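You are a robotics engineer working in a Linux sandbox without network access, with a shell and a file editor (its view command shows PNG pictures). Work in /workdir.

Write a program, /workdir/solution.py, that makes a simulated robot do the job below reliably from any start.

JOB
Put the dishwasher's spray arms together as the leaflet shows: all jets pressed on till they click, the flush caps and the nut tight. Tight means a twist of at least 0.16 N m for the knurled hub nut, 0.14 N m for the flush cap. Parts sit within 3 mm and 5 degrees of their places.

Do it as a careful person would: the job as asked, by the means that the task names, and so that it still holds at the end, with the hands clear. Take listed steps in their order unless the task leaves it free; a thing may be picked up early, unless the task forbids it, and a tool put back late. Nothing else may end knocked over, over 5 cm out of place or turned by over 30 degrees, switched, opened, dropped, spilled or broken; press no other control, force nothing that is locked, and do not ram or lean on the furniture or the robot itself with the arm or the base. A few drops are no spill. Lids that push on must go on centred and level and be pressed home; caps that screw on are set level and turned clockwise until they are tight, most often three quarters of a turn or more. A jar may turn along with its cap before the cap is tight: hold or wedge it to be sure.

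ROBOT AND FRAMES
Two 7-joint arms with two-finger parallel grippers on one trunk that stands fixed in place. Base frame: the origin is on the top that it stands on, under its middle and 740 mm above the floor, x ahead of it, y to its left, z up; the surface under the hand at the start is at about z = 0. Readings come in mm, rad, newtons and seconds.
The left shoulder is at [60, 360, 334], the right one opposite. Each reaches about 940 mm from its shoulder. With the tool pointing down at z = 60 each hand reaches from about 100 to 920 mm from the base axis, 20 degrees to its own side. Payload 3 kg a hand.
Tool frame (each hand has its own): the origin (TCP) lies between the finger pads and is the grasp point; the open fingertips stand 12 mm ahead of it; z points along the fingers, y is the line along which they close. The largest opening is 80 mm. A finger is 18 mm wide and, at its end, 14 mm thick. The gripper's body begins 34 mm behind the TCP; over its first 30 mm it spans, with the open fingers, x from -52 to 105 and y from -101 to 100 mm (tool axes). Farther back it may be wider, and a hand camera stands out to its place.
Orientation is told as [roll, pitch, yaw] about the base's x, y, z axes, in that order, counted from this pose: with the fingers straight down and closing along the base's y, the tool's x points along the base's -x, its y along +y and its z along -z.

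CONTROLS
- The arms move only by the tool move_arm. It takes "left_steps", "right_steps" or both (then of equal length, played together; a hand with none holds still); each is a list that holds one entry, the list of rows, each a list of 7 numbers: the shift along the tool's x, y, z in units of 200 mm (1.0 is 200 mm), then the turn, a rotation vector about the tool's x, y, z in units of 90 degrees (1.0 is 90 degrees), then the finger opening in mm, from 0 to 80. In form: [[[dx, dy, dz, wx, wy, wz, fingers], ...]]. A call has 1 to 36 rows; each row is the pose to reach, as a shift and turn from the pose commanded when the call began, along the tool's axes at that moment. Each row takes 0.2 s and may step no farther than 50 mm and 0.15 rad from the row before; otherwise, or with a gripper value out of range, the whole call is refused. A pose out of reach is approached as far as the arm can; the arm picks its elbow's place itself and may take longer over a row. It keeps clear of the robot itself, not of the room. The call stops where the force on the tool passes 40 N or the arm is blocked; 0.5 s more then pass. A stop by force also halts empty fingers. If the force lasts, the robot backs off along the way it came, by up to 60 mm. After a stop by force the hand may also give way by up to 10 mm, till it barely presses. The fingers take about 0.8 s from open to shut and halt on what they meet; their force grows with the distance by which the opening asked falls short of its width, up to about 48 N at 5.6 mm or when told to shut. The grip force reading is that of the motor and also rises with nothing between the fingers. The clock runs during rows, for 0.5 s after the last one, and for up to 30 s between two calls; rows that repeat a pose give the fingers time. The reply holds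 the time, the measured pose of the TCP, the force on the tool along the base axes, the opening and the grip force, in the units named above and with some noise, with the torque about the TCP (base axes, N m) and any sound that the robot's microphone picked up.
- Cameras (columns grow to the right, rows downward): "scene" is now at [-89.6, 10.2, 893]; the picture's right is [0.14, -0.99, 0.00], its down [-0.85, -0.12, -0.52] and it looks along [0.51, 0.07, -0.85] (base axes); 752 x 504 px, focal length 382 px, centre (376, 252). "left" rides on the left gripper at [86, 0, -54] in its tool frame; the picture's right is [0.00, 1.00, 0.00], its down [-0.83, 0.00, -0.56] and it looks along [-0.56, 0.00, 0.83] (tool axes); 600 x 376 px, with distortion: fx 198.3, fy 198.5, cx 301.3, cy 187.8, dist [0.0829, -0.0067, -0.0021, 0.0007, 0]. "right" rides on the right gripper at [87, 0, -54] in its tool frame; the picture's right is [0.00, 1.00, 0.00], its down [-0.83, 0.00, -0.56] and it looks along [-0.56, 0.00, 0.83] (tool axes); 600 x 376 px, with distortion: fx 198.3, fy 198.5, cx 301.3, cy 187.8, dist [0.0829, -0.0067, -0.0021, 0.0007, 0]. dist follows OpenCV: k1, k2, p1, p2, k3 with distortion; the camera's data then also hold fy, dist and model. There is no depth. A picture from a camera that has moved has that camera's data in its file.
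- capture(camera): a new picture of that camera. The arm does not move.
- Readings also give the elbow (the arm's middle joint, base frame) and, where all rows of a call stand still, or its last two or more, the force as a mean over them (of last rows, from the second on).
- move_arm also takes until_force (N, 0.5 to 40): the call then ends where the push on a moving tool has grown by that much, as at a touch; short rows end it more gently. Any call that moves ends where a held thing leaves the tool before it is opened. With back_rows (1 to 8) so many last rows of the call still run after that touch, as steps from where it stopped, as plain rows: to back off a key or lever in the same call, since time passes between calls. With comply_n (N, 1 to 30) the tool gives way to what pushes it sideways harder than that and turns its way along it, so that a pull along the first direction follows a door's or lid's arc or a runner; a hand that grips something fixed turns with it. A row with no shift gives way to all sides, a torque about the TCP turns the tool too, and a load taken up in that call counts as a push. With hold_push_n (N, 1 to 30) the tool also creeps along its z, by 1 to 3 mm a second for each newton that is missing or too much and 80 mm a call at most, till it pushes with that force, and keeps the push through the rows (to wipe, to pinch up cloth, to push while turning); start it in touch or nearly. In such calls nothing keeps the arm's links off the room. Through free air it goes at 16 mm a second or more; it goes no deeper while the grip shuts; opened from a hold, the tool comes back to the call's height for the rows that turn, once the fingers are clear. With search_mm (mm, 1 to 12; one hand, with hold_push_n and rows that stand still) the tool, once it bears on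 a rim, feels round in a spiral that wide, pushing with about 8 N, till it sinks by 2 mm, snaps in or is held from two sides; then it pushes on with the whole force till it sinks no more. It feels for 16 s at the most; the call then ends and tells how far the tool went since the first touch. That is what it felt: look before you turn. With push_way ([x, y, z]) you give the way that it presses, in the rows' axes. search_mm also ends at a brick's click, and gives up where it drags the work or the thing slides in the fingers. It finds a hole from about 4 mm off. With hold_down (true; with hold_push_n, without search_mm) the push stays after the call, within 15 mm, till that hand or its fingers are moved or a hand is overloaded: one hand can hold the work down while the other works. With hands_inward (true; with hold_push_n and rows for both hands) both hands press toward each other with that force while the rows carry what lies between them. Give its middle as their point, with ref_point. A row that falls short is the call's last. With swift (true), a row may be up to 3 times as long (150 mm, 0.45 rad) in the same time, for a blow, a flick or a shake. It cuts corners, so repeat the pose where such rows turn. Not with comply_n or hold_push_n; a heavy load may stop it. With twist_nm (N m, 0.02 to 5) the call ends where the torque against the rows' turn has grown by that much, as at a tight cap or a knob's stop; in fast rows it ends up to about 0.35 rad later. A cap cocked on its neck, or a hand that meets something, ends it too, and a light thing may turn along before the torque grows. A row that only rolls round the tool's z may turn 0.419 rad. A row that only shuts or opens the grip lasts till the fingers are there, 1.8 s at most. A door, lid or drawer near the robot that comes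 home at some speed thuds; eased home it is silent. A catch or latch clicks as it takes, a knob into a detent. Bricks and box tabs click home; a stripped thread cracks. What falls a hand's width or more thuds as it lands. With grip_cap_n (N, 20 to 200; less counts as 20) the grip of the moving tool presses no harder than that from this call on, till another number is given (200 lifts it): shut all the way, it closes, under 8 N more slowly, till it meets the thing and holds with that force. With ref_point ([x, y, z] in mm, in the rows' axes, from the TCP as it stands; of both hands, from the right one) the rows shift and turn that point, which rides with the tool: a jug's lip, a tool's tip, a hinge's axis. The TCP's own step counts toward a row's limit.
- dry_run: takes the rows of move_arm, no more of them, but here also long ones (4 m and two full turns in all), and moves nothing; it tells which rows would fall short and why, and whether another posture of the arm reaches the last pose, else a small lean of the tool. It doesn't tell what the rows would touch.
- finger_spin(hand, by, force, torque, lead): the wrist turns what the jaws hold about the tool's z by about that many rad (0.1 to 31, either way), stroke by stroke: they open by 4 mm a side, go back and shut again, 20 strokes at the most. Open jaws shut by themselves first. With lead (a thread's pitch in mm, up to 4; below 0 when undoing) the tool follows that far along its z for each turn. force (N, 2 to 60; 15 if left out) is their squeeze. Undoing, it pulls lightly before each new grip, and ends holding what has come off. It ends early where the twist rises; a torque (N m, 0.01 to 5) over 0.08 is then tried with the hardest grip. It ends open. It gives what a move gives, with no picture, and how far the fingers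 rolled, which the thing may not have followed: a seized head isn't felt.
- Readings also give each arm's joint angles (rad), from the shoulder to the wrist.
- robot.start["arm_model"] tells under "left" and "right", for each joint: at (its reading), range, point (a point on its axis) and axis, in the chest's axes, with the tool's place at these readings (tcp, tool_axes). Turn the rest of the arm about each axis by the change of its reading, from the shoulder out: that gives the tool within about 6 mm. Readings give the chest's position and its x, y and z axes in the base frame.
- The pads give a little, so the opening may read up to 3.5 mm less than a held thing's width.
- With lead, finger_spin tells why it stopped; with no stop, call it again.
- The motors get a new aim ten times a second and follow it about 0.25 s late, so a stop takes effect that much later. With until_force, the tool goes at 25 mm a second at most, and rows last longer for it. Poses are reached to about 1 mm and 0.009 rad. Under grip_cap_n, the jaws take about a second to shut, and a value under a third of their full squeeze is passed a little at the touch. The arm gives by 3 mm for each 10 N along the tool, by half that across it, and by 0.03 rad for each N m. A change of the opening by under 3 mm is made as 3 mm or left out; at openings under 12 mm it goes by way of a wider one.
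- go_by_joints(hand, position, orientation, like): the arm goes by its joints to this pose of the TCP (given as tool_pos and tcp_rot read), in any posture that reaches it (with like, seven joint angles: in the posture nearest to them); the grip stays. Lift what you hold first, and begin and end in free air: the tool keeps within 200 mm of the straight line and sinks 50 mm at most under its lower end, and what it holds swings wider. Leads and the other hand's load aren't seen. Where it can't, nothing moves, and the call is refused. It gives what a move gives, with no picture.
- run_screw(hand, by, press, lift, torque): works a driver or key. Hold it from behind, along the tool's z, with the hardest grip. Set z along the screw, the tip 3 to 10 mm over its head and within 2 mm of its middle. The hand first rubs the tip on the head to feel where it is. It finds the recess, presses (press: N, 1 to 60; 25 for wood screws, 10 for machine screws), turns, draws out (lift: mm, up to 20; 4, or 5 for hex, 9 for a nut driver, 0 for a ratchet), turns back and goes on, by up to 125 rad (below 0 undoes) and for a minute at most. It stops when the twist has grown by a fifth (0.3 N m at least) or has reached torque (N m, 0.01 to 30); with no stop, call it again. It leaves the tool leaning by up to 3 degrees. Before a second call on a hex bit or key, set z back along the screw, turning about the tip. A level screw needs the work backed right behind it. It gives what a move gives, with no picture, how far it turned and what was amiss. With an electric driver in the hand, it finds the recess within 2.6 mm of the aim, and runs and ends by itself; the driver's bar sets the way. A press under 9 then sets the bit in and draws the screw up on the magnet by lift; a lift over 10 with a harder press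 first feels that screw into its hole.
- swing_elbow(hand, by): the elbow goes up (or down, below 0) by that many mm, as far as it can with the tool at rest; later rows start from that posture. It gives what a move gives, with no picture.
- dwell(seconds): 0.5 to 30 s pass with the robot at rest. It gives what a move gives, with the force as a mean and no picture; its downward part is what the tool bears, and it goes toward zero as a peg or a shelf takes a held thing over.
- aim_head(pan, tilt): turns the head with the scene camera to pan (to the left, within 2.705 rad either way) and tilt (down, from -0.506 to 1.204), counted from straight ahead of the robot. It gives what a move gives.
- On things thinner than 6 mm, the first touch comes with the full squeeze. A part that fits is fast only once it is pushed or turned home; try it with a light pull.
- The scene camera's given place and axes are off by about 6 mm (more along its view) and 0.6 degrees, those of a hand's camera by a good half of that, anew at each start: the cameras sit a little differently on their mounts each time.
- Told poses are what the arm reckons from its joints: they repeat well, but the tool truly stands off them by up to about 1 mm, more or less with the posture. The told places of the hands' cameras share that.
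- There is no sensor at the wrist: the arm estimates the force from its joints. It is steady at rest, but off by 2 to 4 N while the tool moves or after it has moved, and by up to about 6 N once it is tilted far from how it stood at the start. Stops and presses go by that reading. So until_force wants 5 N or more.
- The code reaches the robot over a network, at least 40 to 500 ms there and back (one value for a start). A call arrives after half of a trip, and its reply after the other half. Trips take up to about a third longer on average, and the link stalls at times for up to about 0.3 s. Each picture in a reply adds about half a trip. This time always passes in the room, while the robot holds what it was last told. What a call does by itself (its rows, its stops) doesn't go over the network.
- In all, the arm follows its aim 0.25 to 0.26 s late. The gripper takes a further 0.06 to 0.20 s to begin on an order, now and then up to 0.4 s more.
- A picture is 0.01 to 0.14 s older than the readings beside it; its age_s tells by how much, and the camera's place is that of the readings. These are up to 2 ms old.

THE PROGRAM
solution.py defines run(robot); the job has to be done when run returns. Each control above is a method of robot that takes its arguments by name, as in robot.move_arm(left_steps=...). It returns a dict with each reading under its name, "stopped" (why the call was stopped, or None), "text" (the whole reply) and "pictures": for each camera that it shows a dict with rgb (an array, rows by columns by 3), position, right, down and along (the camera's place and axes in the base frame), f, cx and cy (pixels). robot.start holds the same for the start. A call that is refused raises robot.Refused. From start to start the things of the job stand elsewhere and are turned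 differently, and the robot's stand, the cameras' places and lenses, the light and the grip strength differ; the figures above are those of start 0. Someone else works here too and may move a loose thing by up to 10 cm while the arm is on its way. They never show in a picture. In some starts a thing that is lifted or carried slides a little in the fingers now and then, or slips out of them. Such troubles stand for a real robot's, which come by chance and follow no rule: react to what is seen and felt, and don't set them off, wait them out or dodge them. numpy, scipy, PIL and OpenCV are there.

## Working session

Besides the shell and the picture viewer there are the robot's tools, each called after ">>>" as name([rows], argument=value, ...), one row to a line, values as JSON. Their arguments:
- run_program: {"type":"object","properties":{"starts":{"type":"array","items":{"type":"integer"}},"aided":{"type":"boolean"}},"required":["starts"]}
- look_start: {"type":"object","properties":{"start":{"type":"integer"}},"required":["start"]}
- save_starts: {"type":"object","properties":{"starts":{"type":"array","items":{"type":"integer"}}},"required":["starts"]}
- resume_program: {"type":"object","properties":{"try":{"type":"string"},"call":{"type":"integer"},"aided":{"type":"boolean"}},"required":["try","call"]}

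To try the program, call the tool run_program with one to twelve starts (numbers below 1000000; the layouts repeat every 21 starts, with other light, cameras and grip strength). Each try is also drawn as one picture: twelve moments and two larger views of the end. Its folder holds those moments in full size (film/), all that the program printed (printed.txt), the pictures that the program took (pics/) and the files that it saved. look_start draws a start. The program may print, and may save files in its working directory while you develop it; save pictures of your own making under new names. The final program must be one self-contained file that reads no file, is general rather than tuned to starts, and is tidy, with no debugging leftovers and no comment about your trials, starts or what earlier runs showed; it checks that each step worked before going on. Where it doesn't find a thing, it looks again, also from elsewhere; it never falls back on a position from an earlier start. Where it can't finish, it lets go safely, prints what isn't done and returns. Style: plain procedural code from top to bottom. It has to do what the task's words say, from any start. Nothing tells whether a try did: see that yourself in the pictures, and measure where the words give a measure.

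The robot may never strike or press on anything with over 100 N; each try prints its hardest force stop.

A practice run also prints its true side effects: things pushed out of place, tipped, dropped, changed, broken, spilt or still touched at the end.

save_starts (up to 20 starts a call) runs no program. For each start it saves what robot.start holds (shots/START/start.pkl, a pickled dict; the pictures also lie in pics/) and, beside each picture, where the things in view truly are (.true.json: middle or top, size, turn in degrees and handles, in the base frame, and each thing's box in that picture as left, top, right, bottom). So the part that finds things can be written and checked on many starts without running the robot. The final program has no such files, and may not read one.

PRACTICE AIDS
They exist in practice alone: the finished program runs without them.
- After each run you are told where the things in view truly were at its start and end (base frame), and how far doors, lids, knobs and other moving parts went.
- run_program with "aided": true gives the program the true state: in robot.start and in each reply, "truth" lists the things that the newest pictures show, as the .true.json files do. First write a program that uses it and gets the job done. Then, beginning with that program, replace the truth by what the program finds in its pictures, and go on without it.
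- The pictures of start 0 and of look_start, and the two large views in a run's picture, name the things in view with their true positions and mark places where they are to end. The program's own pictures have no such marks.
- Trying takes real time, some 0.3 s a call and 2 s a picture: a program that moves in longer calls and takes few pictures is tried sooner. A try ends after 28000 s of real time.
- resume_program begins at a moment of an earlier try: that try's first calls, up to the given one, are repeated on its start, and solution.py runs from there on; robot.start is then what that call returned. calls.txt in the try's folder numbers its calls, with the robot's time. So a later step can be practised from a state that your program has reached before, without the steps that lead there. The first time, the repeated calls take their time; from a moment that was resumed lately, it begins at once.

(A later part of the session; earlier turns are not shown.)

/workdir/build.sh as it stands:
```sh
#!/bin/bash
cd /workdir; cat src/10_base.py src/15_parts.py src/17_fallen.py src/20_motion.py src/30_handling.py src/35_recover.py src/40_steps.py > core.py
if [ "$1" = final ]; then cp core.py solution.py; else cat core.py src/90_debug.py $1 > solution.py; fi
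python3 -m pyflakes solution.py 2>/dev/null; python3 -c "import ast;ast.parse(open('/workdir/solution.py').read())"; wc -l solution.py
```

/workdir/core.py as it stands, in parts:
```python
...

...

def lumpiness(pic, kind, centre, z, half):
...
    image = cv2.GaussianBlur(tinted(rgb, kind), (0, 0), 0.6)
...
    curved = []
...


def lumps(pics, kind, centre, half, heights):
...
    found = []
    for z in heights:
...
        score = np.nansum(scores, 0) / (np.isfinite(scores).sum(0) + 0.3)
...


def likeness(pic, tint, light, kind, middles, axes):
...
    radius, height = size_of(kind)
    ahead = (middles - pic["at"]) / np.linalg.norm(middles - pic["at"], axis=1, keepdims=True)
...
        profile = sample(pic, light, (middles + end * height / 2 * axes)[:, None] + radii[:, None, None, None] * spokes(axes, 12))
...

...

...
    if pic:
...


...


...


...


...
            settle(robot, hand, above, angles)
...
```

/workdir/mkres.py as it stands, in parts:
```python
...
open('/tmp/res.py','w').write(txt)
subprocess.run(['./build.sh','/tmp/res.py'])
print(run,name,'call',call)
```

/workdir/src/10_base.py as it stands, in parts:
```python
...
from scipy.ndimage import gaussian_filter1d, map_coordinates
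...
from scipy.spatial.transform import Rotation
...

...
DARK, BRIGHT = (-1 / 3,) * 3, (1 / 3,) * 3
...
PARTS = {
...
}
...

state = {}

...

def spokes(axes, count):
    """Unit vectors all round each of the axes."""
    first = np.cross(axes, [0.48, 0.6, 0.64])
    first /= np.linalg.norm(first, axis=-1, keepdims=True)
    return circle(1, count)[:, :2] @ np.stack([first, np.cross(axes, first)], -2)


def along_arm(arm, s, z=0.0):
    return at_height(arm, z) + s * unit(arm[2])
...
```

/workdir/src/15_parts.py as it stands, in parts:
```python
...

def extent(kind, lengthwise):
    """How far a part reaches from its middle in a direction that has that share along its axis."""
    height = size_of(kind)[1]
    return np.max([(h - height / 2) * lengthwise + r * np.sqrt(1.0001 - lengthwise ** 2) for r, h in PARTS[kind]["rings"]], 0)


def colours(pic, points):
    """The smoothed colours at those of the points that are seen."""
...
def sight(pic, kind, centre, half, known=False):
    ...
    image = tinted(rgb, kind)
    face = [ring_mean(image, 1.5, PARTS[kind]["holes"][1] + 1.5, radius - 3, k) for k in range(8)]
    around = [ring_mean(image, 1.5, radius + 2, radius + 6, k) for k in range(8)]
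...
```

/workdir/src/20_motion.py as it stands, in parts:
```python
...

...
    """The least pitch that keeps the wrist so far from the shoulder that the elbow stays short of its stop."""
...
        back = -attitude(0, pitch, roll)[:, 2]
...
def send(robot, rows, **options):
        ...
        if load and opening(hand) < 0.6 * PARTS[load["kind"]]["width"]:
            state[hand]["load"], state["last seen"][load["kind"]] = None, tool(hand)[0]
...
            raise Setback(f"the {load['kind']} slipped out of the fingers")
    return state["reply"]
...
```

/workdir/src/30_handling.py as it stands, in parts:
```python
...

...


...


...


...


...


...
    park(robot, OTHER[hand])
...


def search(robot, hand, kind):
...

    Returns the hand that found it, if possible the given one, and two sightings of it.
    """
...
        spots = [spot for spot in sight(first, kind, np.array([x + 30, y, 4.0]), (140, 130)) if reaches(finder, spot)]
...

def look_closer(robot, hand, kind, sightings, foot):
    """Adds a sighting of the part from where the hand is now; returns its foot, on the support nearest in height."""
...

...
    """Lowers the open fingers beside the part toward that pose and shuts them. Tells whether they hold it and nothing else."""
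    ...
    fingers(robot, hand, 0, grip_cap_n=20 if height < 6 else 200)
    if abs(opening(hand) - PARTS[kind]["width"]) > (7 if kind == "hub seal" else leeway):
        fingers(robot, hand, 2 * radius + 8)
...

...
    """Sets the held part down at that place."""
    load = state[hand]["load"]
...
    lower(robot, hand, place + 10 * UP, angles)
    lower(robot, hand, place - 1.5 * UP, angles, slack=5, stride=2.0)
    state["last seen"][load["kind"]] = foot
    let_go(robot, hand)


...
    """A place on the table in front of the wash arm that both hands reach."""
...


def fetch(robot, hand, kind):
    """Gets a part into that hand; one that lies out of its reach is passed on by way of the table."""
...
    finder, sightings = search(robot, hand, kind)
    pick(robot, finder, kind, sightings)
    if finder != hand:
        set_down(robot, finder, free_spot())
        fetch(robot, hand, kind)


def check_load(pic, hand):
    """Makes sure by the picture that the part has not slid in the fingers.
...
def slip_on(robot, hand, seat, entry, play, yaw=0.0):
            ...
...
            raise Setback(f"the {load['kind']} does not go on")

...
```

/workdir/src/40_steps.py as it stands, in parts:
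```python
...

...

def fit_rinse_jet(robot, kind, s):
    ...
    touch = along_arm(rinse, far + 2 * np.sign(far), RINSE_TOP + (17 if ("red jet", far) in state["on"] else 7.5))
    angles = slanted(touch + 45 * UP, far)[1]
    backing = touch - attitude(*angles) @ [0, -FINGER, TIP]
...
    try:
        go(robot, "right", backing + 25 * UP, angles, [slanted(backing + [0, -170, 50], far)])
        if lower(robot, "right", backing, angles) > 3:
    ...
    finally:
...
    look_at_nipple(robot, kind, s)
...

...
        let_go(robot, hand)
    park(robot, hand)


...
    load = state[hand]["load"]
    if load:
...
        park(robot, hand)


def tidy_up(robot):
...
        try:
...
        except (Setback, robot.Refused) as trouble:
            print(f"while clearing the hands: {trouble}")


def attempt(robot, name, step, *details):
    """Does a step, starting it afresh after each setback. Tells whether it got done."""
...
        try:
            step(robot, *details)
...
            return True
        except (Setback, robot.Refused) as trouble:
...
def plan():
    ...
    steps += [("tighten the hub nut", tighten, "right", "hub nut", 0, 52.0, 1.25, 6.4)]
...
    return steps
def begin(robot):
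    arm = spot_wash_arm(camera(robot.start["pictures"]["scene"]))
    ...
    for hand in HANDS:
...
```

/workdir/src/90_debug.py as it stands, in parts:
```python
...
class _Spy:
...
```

```bash
cd /workdir && rm -rf src_v23 && cp -r src src_v23 && python3 - <<'E'
import re
def sub(path, old, new, count=1):
    s = open(path).read(); assert old in s, (path, old[:60]); open(path, 'w').write(s.replace(old, new, count))

# ---- base
s = open('src/10_base.py').read()
a = s.index('# rings: silhouette'); b = s.index('state = {}')
s = s[:a] + '''# rings: silhouette as (radius, height); holes: radius of the hole in its foot and in its top; tint: mix of log colours in which
# it is bright; tips: fingertip height over its foot when gripped; width: opening when gripped; sites: its places along the arm
DARK, BRIGHT = (-1 / 3,) * 3, (1 / 3,) * 3
RINSE_JET = {"rings": ((9, 0), (9, 11), (4.5, 17)), "holes": (5.7, NOZZLE), "tips": 4.5, "width": 16.8}
PARTS = {
    "blue jet": {"rings": ((10.5, 0), (10.5, 11), (4.5, 17)), "holes": (5.7, NOZZLE), "tint": (-1, 0, 1), "tips": 4.5, "width": 19.7,
                 "sites": WASH_NIPPLES},
    "white jet": dict(RINSE_JET, tint=BRIGHT, sites=(-72, 72)),
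    "red jet": dict(RINSE_JET, tint=(1, -1, 0), sites=(124, -124)),
    "flush cap": {"rings": ((15.7, 0), (15.7, 6), (14.7, 13), (13.7, 14)), "holes": (12, 0), "tint": DARK, "tips": 3.0, "width": 30.5,
                  "sites": NECKS},
    "hub seal": {"rings": ((17.6, 0), (17.6, 4)), "holes": (8.4, 8.4), "tint": DARK, "tips": 0.0, "width": 31.0, "sites": (0,)},
    "rinse arm": {"rings": ((20, 0), (20, 16)), "holes": (8, 8), "tint": DARK, "tips": 8.5, "width": 39.6, "sites": (0,)},
    "washer": {"rings": ((15, 0), (15, 4)), "holes": (8, 8), "tint": BRIGHT, "tips": 0.0, "width": 29.2, "sites": (0,)},
    "hub nut": {"rings": ((13, 0), (16.2, 6.5), (16.2, 14)), "holes": (4.2, 4.2), "tint": (0.5, 0.5, -1), "tips": 4.0, "width": 32.7,
                "sites": (0,)},
}
COLOURED = ("blue jet", "red jet", "hub nut")

''' + s[b:]
s = s.replace('from scipy.optimize import least_squares', 'from scipy.optimize import differential_evolution, least_squares')
s = s.replace('''def along_arm(arm, s, z=0.0):''', '''def spokes(axes, count):
    """Unit vectors all round each of the axes."""
    first = np.cross(axes, [0.48, 0.6, 0.64])
    first /= np.linalg.norm(first, axis=-1, keepdims=True)
    return circle(1, count)[:, :2] @ np.stack([first, np.cross(axes, first)], -2)


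def along_arm(arm, s, z=0.0):''')
open('src/10_base.py', 'w').write(s)

# ---- parts
sub('src/15_parts.py', 'PARTS[kind]["hole"] + 1.5', 'PARTS[kind]["holes"][1] + 1.5')
sub('src/15_parts.py', '''def colours(pic, points):''', '''def extent(kind, lengthwise):
    """How far a part reaches from its middle in a direction that has that share along its axis."""
    height = size_of(kind)[1]
    return np.max([(h - height / 2) * lengthwise + r * np.sqrt(1.0001 - lengthwise ** 2) for r, h in PARTS[kind]["rings"]], 0)


def colours(pic, points):''')
open('src/17_fallen.py', 'w').write('''

# ---------------------------------------------------------------- finding parts that lie any way up

def lumpiness(pic, kind, centre, z, half):
    """How much each place on the plane at z looks like a lone lump of that kind's size and tint; NaN where it is not seen well."""
    radius, step = np.hypot(*size_of(kind) * [1, 0.3]), 1.5
    rgb, seen, places = top_view(pic, centre, z, half, step)
    image = cv2.GaussianBlur(tinted(rgb, kind), (0, 0), 0.6)
    slope = np.gradient(image, axis=0) + 1j * np.gradient(image, axis=1)
    bend = (slope / (np.abs(slope) + 0.06)) ** 2
    curved = []
    for inner, outer in ((radius - 9, radius + 1), (radius + 5, radius + 12)):
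        edges, real, imag = (ring_mean(layer, step, inner, outer) for layer in (np.abs(bend), bend.real, bend.imag))
        curved.append(np.sqrt(np.maximum(edges - np.hypot(real, imag), 0)))
    face, around = ([ring_mean(image, step, radius + inner, radius + outer, k) for k in range(8)] for inner, outer in ((-6, -2), (2, 7)))
    score = curved[0] - 0.7 * curved[1] + 0.6 * np.tanh(np.sort(face, 0)[2] - np.median(around, 0))
    return np.where(seen & (np.linalg.norm(places - pic["at"], axis=-1) < 1.8 * (pic["at"][2] - z)), score, np.nan), places


def lumps(pics, kind, centre, half, heights):
    """The places at those heights where the pictures agree on such a lump, with their scores, best first."""
    found = []
    for z in heights:
        scores, places = zip(*(lumpiness(pic, kind, centre, z, half) for pic in pics))
        score = np.nansum(scores, 0) / (np.isfinite(scores).sum(0) + 0.3)
        found += peaks(score.astype(np.float32), places[0], 0.1, 8)
    found.sort(key=lambda lump: -lump[1])
    return [(place, score) for k, (place, score) in enumerate(found) if all(apart(place, better) > 12 for better, _ in found[:k])]


def likeness(pic, tint, light, kind, middles, axes):
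    """How well each pose explains a picture: by sharp edges along the outline, and a dark hole in a plain face at the near end."""
    radius, height = size_of(kind)
    ahead = (middles - pic["at"]) / np.linalg.norm(middles - pic["at"], axis=1, keepdims=True)
    rays, flat = spokes(ahead, 32), circle(1, 32)
    reach = np.min(extent(kind, np.sum(rays * axes[:, None], -1))[:, None] / np.maximum(flat @ flat.T, 0.01), -1)
    profile = [sample(pic, tint, middles[:, None] + rays * (reach + beyond)[..., None]) for beyond in (-2.1, -0.7, 0.7, 2.1)]
    edges = np.tanh(np.abs(np.nan_to_num(np.diff(profile, axis=0))) / 0.15).mean(-1)
    score = edges[1] - 0.35 * (edges[0] + edges[2])
    for end, hole in zip((-1, 1), PARTS[kind]["holes"]):
        radii = np.arange(abs(hole - 1.3), radius - 1 if end > 0 and "jet" not in kind else hole + 2, 2.6)
        profile = sample(pic, light, (middles + end * height / 2 * axes)[:, None] + radii[:, None, None, None] * spokes(axes, 12))
        steps = np.tanh(np.nan_to_num(np.diff(profile, axis=0)) / 0.3)
        face = min(hole, 6) / 10 * (steps[0].mean(-1) - 0.4) + 0.4 * np.sum(0.15 - np.abs(steps[1:]).mean(-1), 0)
        score += np.clip(-2 * end * np.sum(ahead * axes, 1), 0, 1) * face
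    return score


def fit_pose(pics, kind, guess):
    """The middle of a part near the guess and its axis from foot to top, or None if the pictures show no such part."""
    def axes(p):
        return np.stack([np.sin(p[4]) * np.cos(p[3]), np.sin(p[4]) * np.sin(p[3]), np.cos(p[4])], -1)

    views = [(pic, *(cv2.GaussianBlur(image, (0, 0), 0.7) for image in (tinted(pic["rgb"], kind), np.log(pic["rgb"].max(2) + 8))))
             for pic in pics]
    bounds = [*zip(guess - [6, 6, 11], guess + 6), (-np.pi, np.pi), (0, np.pi)]
    fit = differential_evolution(lambda p: -np.mean([likeness(*view, kind, p[:3].T, axes(p)) for view in views], 0), bounds,
                                 strategy="rand1bin", maxiter=100, popsize=40, tol=0.003, mutation=(0.3, 0.8), recombination=0.9,
                                 seed=0, polish=False, updating="deferred", vectorized=True)
    middle, axis = fit.x[:3], axes(fit.x)
    body = np.concatenate([colours(pic, middle + circle(0.6 * size_of(kind)[0], 12)) for pic in pics])
    if -fit.fun < 0.27 or len(body) < 12 or middle[2] - extent(kind, -axis[2]) < -3.5:
        return None
    hue = max(COLOURED, key=lambda name: np.median(tinted(body, name)))
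    if (hue == kind and not greyish(body)) if kind in COLOURED else greyish(body):
        return middle, axis * (np.sign(axis[2]) if size_of(kind)[1] < 6 else 1)
    return None
''')

# ---- motion
sub('src/20_motion.py', '''def lean(hand, place, roll=0.0):
    """The least pitch that keeps the wrist so far from the shoulder that the elbow stays short of its stop."""
    for pitch in np.arange(0, 0.6, 0.02):''', '''def lean(hand, place, roll=0.0, least=0.0):
    """The least pitch that keeps the wrist so far from the shoulder that the elbow stays short of its stop."""
    for pitch in np.arange(least, 0.6, 0.02):''')
sub('src/20_motion.py', '''            state[hand]["load"], state["last seen"][load["kind"]] = None, tool(hand)[0]
''', '''            state[hand]["load"], state["last seen"][load["kind"]] = None, tool(hand)[0]
            state["astray"].add(load["kind"])
''')

# ---- handling
s = open('src/30_handling.py').read()
a = s.index('def search('); b = s.index('def look_closer(')
s = s[:a] + '''def site(kind, s):
    """The place over the table where a part belongs."""
    return along_arm(state["arm"] - CROSSWISE * (kind in ("white jet", "red jet")), s)


def on_site(kind, place, within):
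    return any(apart(place, site(kind, s)) < within for s in PARTS[kind]["sites"])


def lies_low(kind, foot):
    """Whether a foot is at the height of the table or of a tray."""
    return -4 < foot[2] < (7.5 if "jet" in kind else 15.5)


def viewpoints():
    return [(x, state["arm"][1] + y) for y in (-480, -340, -170, 0, 170, 340, 500) for x in (290, 400, 530)]


def hand_for(place, hand):
    """That hand, unless the place is out of its reach or far on the other side."""
    return hand if SIDE[hand] * (place[1] - state["arm"][1]) > -200 and reaches(hand, place) else OTHER[hand]


def look_down(robot, hand, kind, place, yaw=0.0):
    """A picture from over a place, with the fingers opened for that kind of part."""
    park(robot, OTHER[hand])
    state[hand]["width"] = 2 * size_of(kind)[0] + 8
    travel(robot, hand, np.array(place, float), yaw)
    return look(robot, hand)


def search(robot, hand, kind):
    """Looks for an upright loose part, first where its kind was last seen and then all over the table.

    Returns the hand that found it, if possible the given one, and two sightings of it.
    """
    last = state["last seen"][kind]
    for x, y in [(np.clip(last[0], 290, 530), last[1])] + sorted(viewpoints(), key=lambda at: apart(at, last) + 200 * (at[0] < 300)):
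        finder = hand_for((x, y), hand)
        first = look_down(robot, finder, kind, (x, y, 130))
        spots = [spot for spot in sight(first, kind, np.array([x + 30, y, 4.0]), (140, 130)) if reaches(finder, spot)]
        if not spots:
            continue
        second = look_down(robot, finder, kind, (x, y - 60 * SIDE[finder], 130))
        for spot in sorted(spots, key=lambda spot: apart(spot, (x, y))):
            for again in sight(second, kind, spot[:3], 10):
                foot, miss = triangulate(kind, [(first, spot), (second, again)])
                if miss < 1.5 and lies_low(kind, foot) and not on_site(kind, foot, 20):
                    state["last seen"][kind] = foot
                    return finder, [(first, spot), (second, again)]
    state["astray"].add(kind)
    raise Setback(f"no loose {kind} is to be seen")


''' + s[b:]
s = s.replace('''def grasp(robot, hand, kind, foot, place, angles):''', '''def grasp(robot, hand, kind, foot, place, angles, leeway=2.0):''')
s = s.replace('''(7 if kind == "hub seal" else 2):''', '''(7 if kind == "hub seal" else leeway):''')
a = s.index('def set_down('); b = s.index('def check_load(')
s = s[:a] + '''def set_down(robot, hand, foot, yaw=0.0):
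    """Sets the held part down at that place."""
    load = state[hand]["load"]
    place, angles = foot - load["offset"], np.array([yaw, load["pitch"], 0])
    travel(robot, hand, at_height(place, TRAVEL), yaw)
    lower(robot, hand, place + 10 * UP, angles)
    lower(robot, hand, place - 1.5 * UP, angles, slack=5, stride=2.0)
    state["last seen"][load["kind"]] = foot
    let_go(robot, hand)


def free_spot(s=-140):
    """A place on the table in front of the wash arm that both hands reach."""
    return along_arm(state["arm"], s) - [130, 0, 0]


def fetch(robot, hand, kind):
    """Gets a part into that hand; one that lies out of its reach is passed on by way of the table."""
    if kind in state["astray"]:
        recover(robot, hand, kind)
    finder, sightings = search(robot, hand, kind)
    pick(robot, finder, kind, sightings)
    if finder != hand:
        set_down(robot, finder, free_spot())
        fetch(robot, hand, kind)


''' + s[b:]
s = s.replace('''            raise Setback(f"the {load['kind']} does not go on")''', '''            state["astray"].add(load["kind"])
            raise Setback(f"the {load['kind']} does not go on")''')
open('src/30_handling.py', 'w').write(s)

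open('src/35_recover.py', 'w').write('''

# ---------------------------------------------------------------- parts that have fallen

def is_fitted(place, pic=None):
    """Whether a place belongs to a part already put on; given a picture, whether it lies behind one in that picture."""
    fitted = [at_height(site(kind, s), 29 if kind in ("blue jet", "flush cap") else 54) for kind, s in state["on"]]
    if pic:
        return any(apart(place, to_height(pic, middle, place[2])) < 16 for middle in fitted)
    return any(apart(place, middle) < 8 and place[2] < middle[2] + 4 for middle in fitted)


def examine(robot, hand, kind, spot):
    """Looks at a spot from three sides. Returns the poses (middle, axis) of the loose parts of that kind near it."""
    pics = [look_down(robot, hand, kind, at_height(spot, 100), yaw) for yaw in (1.3, 0.0, -1.3)]
    guesses = [place for place, _ in lumps(pics, kind, spot, 42, range(4, 80, 4)) if not is_fitted(place)]
    poses = [fit_pose(pics, kind, guess) for guess in guesses[:3]]
    return [pose for pose in poses if pose and not is_fitted(pose[0])]


def stands(kind, middle, axis):
    """Whether a part is upright, and where it can be picked up as usual or where it belongs."""
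    return axis[2] > 0.94 and (lies_low(kind, middle - size_of(kind)[1] / 2 * UP) or on_site(kind, middle, 5))


def heading_of(axis):
    return wrap(np.arctan2(axis[1], axis[0]), np.pi) if abs(axis[2]) < 0.97 else 0.0


def carry_clear(robot, hand, kind, middle, axis):
    """Grips a fallen part from above, wherever the fingers find room, and lays it on the free spot with its axis along x."""
    foot = middle - extent(kind, -axis[2]) * UP
    for aside, turn in itertools.product((0, -5, 5), (0, np.pi / 2, np.pi / 4, -np.pi / 4)):
        yaw = wrap(heading_of(axis) + turn, np.pi)
        place = foot + aside * unit(yaw) + (PARTS[kind]["tips"] + TIP) * UP
        above, angles = at_height(place, middle[2] + extent(kind, axis[2]) + TIP + 4), np.array([yaw, lean(hand, place), 0])
        state[hand]["width"] = 2 * extent(kind, axis @ unit(yaw + np.pi / 2)) + 8
        go(robot, hand, at_height(tool(hand)[0], 100), tool(hand)[1])
        go(robot, hand, at_height(place, 100), angles)
        if lower(robot, hand, above, angles) < 3:
            settle(robot, hand, above, angles)
            if grasp(robot, hand, kind, foot, place, angles, leeway=5.0):
                set_down(robot, hand, free_spot(), wrap(yaw - heading_of(axis), np.pi))
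                return
    raise Setback(f"the fingers find no room beside the fallen {kind}")


def turn_over(robot, hand, kind, middle, axis):
    """Grips a part with the hand tipped one way and sets it down with the hand tipped the other way, so that its top comes up."""
    yaw, tilt = heading_of(axis), np.arccos(axis[2])
    first, last = (-0.55, min(0.88, tilt - 0.55)) if axis[0] < 0 or axis[2] < -0.97 else (0.88, max(-0.55, 0.88 - tilt))
    start, end = (angles_of(Rotation.from_euler("yz", [pitch, yaw])) for pitch in (first, last))
    place = middle - 7 * attitude(*start)[:, 2]
    place[2] = max(place[2], TIP + 3.6)
    above = at_height(place, 45)
    state[hand]["width"] = 2 * size_of(kind)[0] + 8
    go(robot, hand, above, start, [(at_height(place, 100), start)])
    settle(robot, hand, above, start)
    if not grasp(robot, hand, kind, at_height(middle, 0), place, start):
        raise Setback(f"the grip missed the fallen {kind}")
    grip = attitude(*start).T @ (middle - tool(hand)[0])
    place = at_height(middle, extent(kind, -np.cos(tilt - abs(last - first))) - 1) - attitude(*end) @ grip
    go(robot, hand, at_height(place, 40), end, [(above, start)])
    lower(robot, hand, at_height(place, max(place[2], TIP + 3)), end, slack=4, stride=2.0)
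    let_go(robot, hand)


def stand_up(robot, hand, kind, middle, axis):
    """Stands a fallen part upright on the free spot, by as many new grips as that takes."""
    for _ in range(6):
        if apart(middle, free_spot()) > 25 or abs(heading_of(axis)) > 0.4 or hand != "left" or axis[2] > 0.94:
            carry_clear(robot, hand, kind, middle, axis)
        else:
            turn_over(robot, hand, kind, middle, axis)
        hand, state["last seen"][kind] = "left", free_spot()
        poses = examine(robot, hand, kind, free_spot())
        if not poses:
            break
        middle, axis = min(poses, key=lambda pose: apart(pose[0], free_spot()))
        if stands(kind, middle, axis):
            return
    raise Setback(f"the {kind} does not come to stand upright")


def recover(robot, hand, kind):
    """Looks all over the table till each loose part of that kind is accounted for, and stands up one that has fallen."""
    leads = []
    for x, y in viewpoints():
        pic = look_down(robot, hand_for((x, y), hand), kind, (x, y, 130))
        leads += [(score - apart(spot, state["last seen"][kind]) / 2500, spot)
                  for spot, score in lumps([pic], kind, (x + 20, y), 150, [12]) if not is_fitted(spot, pic)]
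    missing = sum((kind, s) not in state["on"] for s in PARTS[kind]["sites"])
    visited, standing = [], []
    for _, spot in sorted(leads, key=lambda lead: -lead[0]):
        finder = min((name for name in (hand, OTHER[hand]) if name == hand_for(spot, name)), key=lambda name: lean(name, spot), default=None)
        if len(standing) < missing and len(visited) < missing + 14 and finder and all(apart(spot, other) > 25 for other in visited + standing):
            visited.append(spot)
            for middle, axis in examine(robot, finder, kind, spot):
                if not stands(kind, middle, axis):
                    stand_up(robot, finder, kind, middle, axis)
                    missing = 0
                    break
                if all(apart(middle, other) > 10 for other in standing):
                    standing.append(middle)
    state["astray"].discard(kind)
''')

# ---- steps
s = open('src/40_steps.py').read()
s = s.replace('''def slanted(place):
    """The right hand's pose at that place when it is rolled out of the left one's way."""
    return place, np.array([0, lean("right", place, SLANT), SLANT])''', '''def slanted(place, end):
    """The right hand's pose at that place when it leans out of the left one's way, at the rinse arm's near or far end."""
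    return place, np.array([0, lean("right", place, SLANT, 0.2 * np.sign(end)), SLANT])''')
s = s.replace('slanted(touch + 45 * UP)[1]', 'slanted(touch + 45 * UP, far)[1]').replace('slanted(backing + [0, -170, 50])', 'slanted(backing + [0, -170, 50], far)')
s = s.replace('''        away = backing + [0, -250, 50]
        go(robot, "right", away, upright("right", away), [slanted(at_height(tool("right")[0], backing[2] + 35)), slanted(away + [0, 80, 0])])''',
'''        way = [slanted(at_height(tool("right")[0], backing[2] + 35), far), slanted(away + [0, 80, 0], far)]
        go(robot, "right", away, upright("right", away), way)''')
s = s.replace('''    state["right"]["width"] = 0
    travel(robot, "right", backing + [0, -250, 50])''', '''    away, state["right"]["width"] = backing + [0, -250, 50], 0
    travel(robot, "right", away)''')
a = s.index('def tidy_up('); b = s.index('def attempt(')
s = s[:a] + '''def withdraw(robot, hand):
    """Parks a hand; it keeps a part that it carries."""
    if not state[hand]["load"]:
        let_go(robot, hand)
    park(robot, hand)


def unload(robot, hand):
    load = state[hand]["load"]
    if load:
        set_down(robot, hand, free_spot(-200) if "jet" in load["kind"] else load["home"])
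        park(robot, hand)


def tidy_up(robot):
    """Gets both hands clear and sets down what they carry. Each is tried twice, since one arm can block the other."""
    for action, hand in itertools.product((withdraw, withdraw, unload, unload), HANDS):
        try:
            action(robot, hand)
        except (Setback, robot.Refused) as trouble:
            print(f"while clearing the hands: {trouble}")


''' + s[b:]
s = s.replace('''            step(robot, *details)
            return True''', '''            step(robot, *details)
            state["astray"].clear()
            return True''')
s = s.replace('for _ in range(8):\n        try:', 'for _ in range(10):\n        try:')
s = s.replace('''    steps += [(f"press on the {kind} at {s} mm", fit_rinse_jet, kind, s) for kind, s in
              (("white jet", -72), ("white jet", 72), ("red jet", 124), ("red jet", -124))]''',
'''    steps += [(f"press on the {kind} at {s} mm", fit_rinse_jet, kind, s) for kind in ("white jet", "red jet") for s in PARTS[kind]["sites"]]''')
s = s.replace('''"on": set(),
                  "last seen": {kind: (400, arm[1] + 340 * SIDE[part["side"]]) for kind, part in PARTS.items()}})''', '''"on": set(), "astray": set(),
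                  "last seen": {kind: (400, arm[1] + (340 if "jet" in kind else -340)) for kind in PARTS}})''')
s = s.replace('''    attempt(robot, "clear the hands", lambda robot: [park(robot, hand) for hand in HANDS])''', '''    tidy_up(robot)''')
open('src/40_steps.py', 'w').write(s)

sub('build.sh', 'src/15_parts.py src/20_motion.py src/30_handling.py', 'src/15_parts.py src/17_fallen.py src/20_motion.py src/30_handling.py src/35_recover.py')
sub('src/90_debug.py', "for _n in ('check_load', 'solve_mount', 'grasp'): _trace(_n)", """for _n in ('check_load', 'solve_mount', 'grasp', 'carry_clear', 'turn_over', 'recover'): _trace(_n)
def _near(robot, hand, kind, spot):
    return 'TRUE ' + str([(t['centre'], t['tilt']) for t in DBG['truth'] or [] if t['name'] == NAMES[kind] and apart(t['centre'], spot) < 60])
_trace('examine', _near)
_de = differential_evolution
def differential_evolution(*a, **k):
    r = _de(*a, **k); print(_t(), 'fit', r.x[:3].round(1), np.degrees(r.x[3:]).round(), 'score', round(-r.fun, 2)); return r""")
sub('src/90_debug.py', "        extra = {a: r.get(a)", """        for h in HANDS:
            if state[h]['holds arm'] and np.linalg.norm(r[h + '_wrist_force']) > 12: print(f"[{r['t']:7.1f} #{DBG['calls']}] HOLD", h, r[h + '_wrist_force'], r[h + '_tool_pos'], list(k))
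        extra = {a: r.get(a)""")
E
./build.sh; grep -n '"side"\|"hole"' core.py
cat > /tmp/a.py <<'E'
exec(open('core.py').read()); exec(open('ld.py').read()); exec(open('cases.py').read())
import multiprocessing as mp
C=load_cases(); _de=differential_evolution; last=[]
def differential_evolution(*a,**k):
    r=_de(*a,**k); last.append(round(-r.fun,2)); return r
def job(i):
    c=C[i]; t=c['truth']; ce=np.array(t['centre']); pics=[mk(e) for e in c['views'][1:]]; t0=time.process_time(); last.clear()
    G=lumps(pics,c['kind'],ce+[8,-6,0],42,range(4,80,4))[:3]
    P=[fit_pose(pics,c['kind'],g) for g,_ in G]
    return f"{i} {c['kind']} {t['tilt']} "+' | '.join(f"{s:.2f} {l} "+(f"{(p[0]-ce).round()} {np.degrees(np.arccos(p[1][2])):.0f}" if p else '-') for p,(g,s),l in zip(P,G,last))+f" {time.process_time()-t0:.0f}s"
with mp.Pool(2) as P: print('\n'.join(P.map(job,range(len(C)))))
E
OMP_NUM_THREADS=1 python3 /tmp/a.py
```

```text
1333 solution.py
0 blue jet 90 0.88 0.46 [-1.  0. -2.] 89 | 0.27 0.15 - | 0.26 0.1 - 4s
1 blue jet 90 0.99 0.56 [-0.  2.  0.] 92 | 0.28 0.11 - | 0.27 0.08 - 4s
2 blue jet 138 0.75 0.51 [-0.  1.  0.] 138 | 0.34 0.13 - | 0.30 0.12 - 5s
3 blue jet 0 0.79 0.6 [-1.  0.  2.] 1 | 0.48 0.05 - | 0.39 0.22 - 5s
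4 white jet 90 0.58 0.62 [-1.  1.  2.] 95 | 0.23 0.18 - | 0.20 0.12 - 4s
5 white jet 180 0.35 0.72 [-1.  0.  0.] 178 | 0.18 0.09 - | 0.13 0.09 - 4s
6 red jet 90 0.93 0.48 [0. 1. 2.] 90 | 0.37 0.09 - | 0.33 0.07 - 5s
7 flush cap 131 0.69 0.79 [1. 1. 0.] 131 | 0.39 0.3 [ -7. -37.  64.] 109 | 0.29 0.25 - 4s
8 flush cap 0 0.53 0.49 [ 1.  1. -1.] 8 | 0.33 0.24 - | 0.30 0.23 - 5s
9 hub nut 31 0.66 0.64 [-0.  0.  0.] 33 | 0.25 0.17 - | 0.21 0.15 - 5s
10 washer 0 0.43 0.56 [-0.  2. -0.] 9 | 0.25 0.16 - | 0.21 0.3 [21. 25. 30.] 64 5s
11 hub seal 0 0.75 0.22 - | 0.34 0.26 - | 0.28 0.14 - 5s
12 blue jet 83 0.97 0.5 [-2.  0.  1.] 75 | 0.37 0.07 - | 0.27 0.16 - 4s
13 blue jet 90 1.01 0.54 [-0.  0.  1.] 91 | 0.32 0.08 - | 0.26 0.14 - 4s
14 blue jet 0 0.94 0.57 [-1.  1.  1.] 1 | 0.79 0.49 [-30. -35.   3.] 87 | 0.46 0.17 - 3s
15 white jet 130 0.36 0.17 - | 0.31 0.16 - | 0.29 0.16 - 4s
16 white jet 90 0.36 0.42 [-0.  0.  0.] 92 | 0.18 0.1 - | 0.15 0.19 - 4s
17 red jet 90 0.98 0.47 [ 1.  0. -0.] 85 | 0.40 0.07 - | 0.32 0.11 - 4s
18 flush cap 180 0.84 0.74 [ 1.  0. -0.] 178 | 0.48 0.31 [-12. -34.  61.] 123 | 0.42 0.28 - 4s
19 hub nut 180 0.86 0.65 [1. 2. 2.] 171 | 0.29 0.18 - | 0.26 0.13 - 4s
20 washer 0 0.44 0.48 [ 1.  0. -1.] 5 | 0.34 0.14 - | 0.31 0.15 - 4s
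21 blue jet 138 0.99 0.55 [-1.  0.  1.] 139 | 0.35 0.11 - | 0.29 0.19 - 4s
22 blue jet 138 0.85 0.73 [ 2.  0. -1.] 134 | 0.65 0.58 [-27.  -8.  -1.] 3 | 0.33 0.11 - 3s
23 blue jet 90 0.98 0.56 [1. 1. 1.] 92 | 0.72 0.58 [ 14. -40.   0.] 3 | 0.61 0.12 - 3s
24 white jet 130 0.30 0.38 [ 0. -1.  1.] 128 | 0.24 0.09 - | 0.19 0.12 - 4s
25 white jet 90 0.34 0.31 [-3.  0.  2.] 51 | 0.30 0.3 [-28.  -1.  62.] 32 | 0.29 0.42 [31. -2.  0.] 126 5s
26 red jet 130 0.92 0.53 [-0.  2.  1.] 121 | 0.32 0.13 - | 0.29 0.1 - 4s
27 flush cap 180 0.86 0.83 [ 1. -0. -0.] 177 | 0.57 0.27 - | 0.31 0.26 - 4s
28 blue jet 90 0.86 0.46 [-2.  2.  0.] 90 | 0.80 0.57 [ 29. -16.  -0.] 3 | 0.64 0.23 - 4s
29 blue jet 0 0.92 0.55 [-2.  1.  2.] 0 | 0.29 0.08 - | 0.28 0.17 - 4s
30 blue jet 0 0.91 0.56 [-1.  1.  1.] 1 | 0.46 0.13 - | 0.29 0.18 - 4s
31 blue jet 0 0.87 0.56 [-1.  0.  2.] 2 | 0.36 0.16 - | 0.29 0.15 - 4s
32 blue jet 90 0.85 0.49 [0. 0. 1.] 86 | 0.75 0.53 [25. -5. -0.] 5 | 0.44 0.14 - 3s
33 white jet 90 0.48 0.55 [-0.  1.  1.] 95 | 0.32 0.13 - | 0.26 0.13 - 4s
34 white jet 0 0.40 0.5 [-0.  1.  1.] 2 | 0.26 0.13 - | 0.21 0.27 - 4s
35 red jet 130 0.93 0.52 [-2.  1.  2.] 132 | 0.36 0.17 - | 0.31 0.17 - 4s
36 flush cap 0 0.56 0.48 [ 1.  1. -0.] 15 | 0.30 0.26 - | 0.29 0.22 - 5s
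37 flush cap 180 0.89 0.76 [1. 1. 1.] 178 | 0.30 0.27 - | 0.29 0.27 - 4s
38 hub nut 0 0.80 0.73 [1. 1. 0.] 2 | 0.26 0.14 - | 0.20 0.14 - 5s
39 washer 0 0.46 0.59 [ 1.  0. -1.] 9 | 0.26 0.18 - | 0.22 0.2 - 4s
40 blue jet 138 0.95 0.65 [ 1.  0. -0.] 139 | 0.34 0.24 - | 0.31 0.11 - 4s
41 blue jet 85 0.93 0.56 [2. 1. 1.] 89 | 0.26 0.15 - | 0.26 0.09 - 4s
42 blue jet 90 0.97 0.47 [2. 0. 1.] 91 | 0.71 0.56 [ 41. -31.  -1.] 2 | 0.39 0.17 - 4s
43 white jet 130 0.27 0.67 [ 2. -0. -1.] 132 | 0.21 0.09 - | 0.18 0.16 - 5s
44 white jet 130 0.24 0.57 [2. 2. 0.] 126 | 0.24 0.14 - | 0.21 0.15 - 4s
45 red jet 90 0.94 0.49 [1. 2. 1.] 94 | 0.50 0.12 - | 0.44 0.1 - 4s
46 flush cap 180 0.92 0.75 [ 0. -1. -1.] 178 | 0.34 0.23 - | 0.24 0.24 - 4s
47 hub nut 180 0.86 0.68 [ 1. -1. -2.] 175 | 0.28 0.14 - | 0.18 0.08 - 4s
48 washer 0 0.47 0.59 [ 1. -1. -1.] 8 | 0.35 0.16 - | 0.26 0.13 - 4s
```

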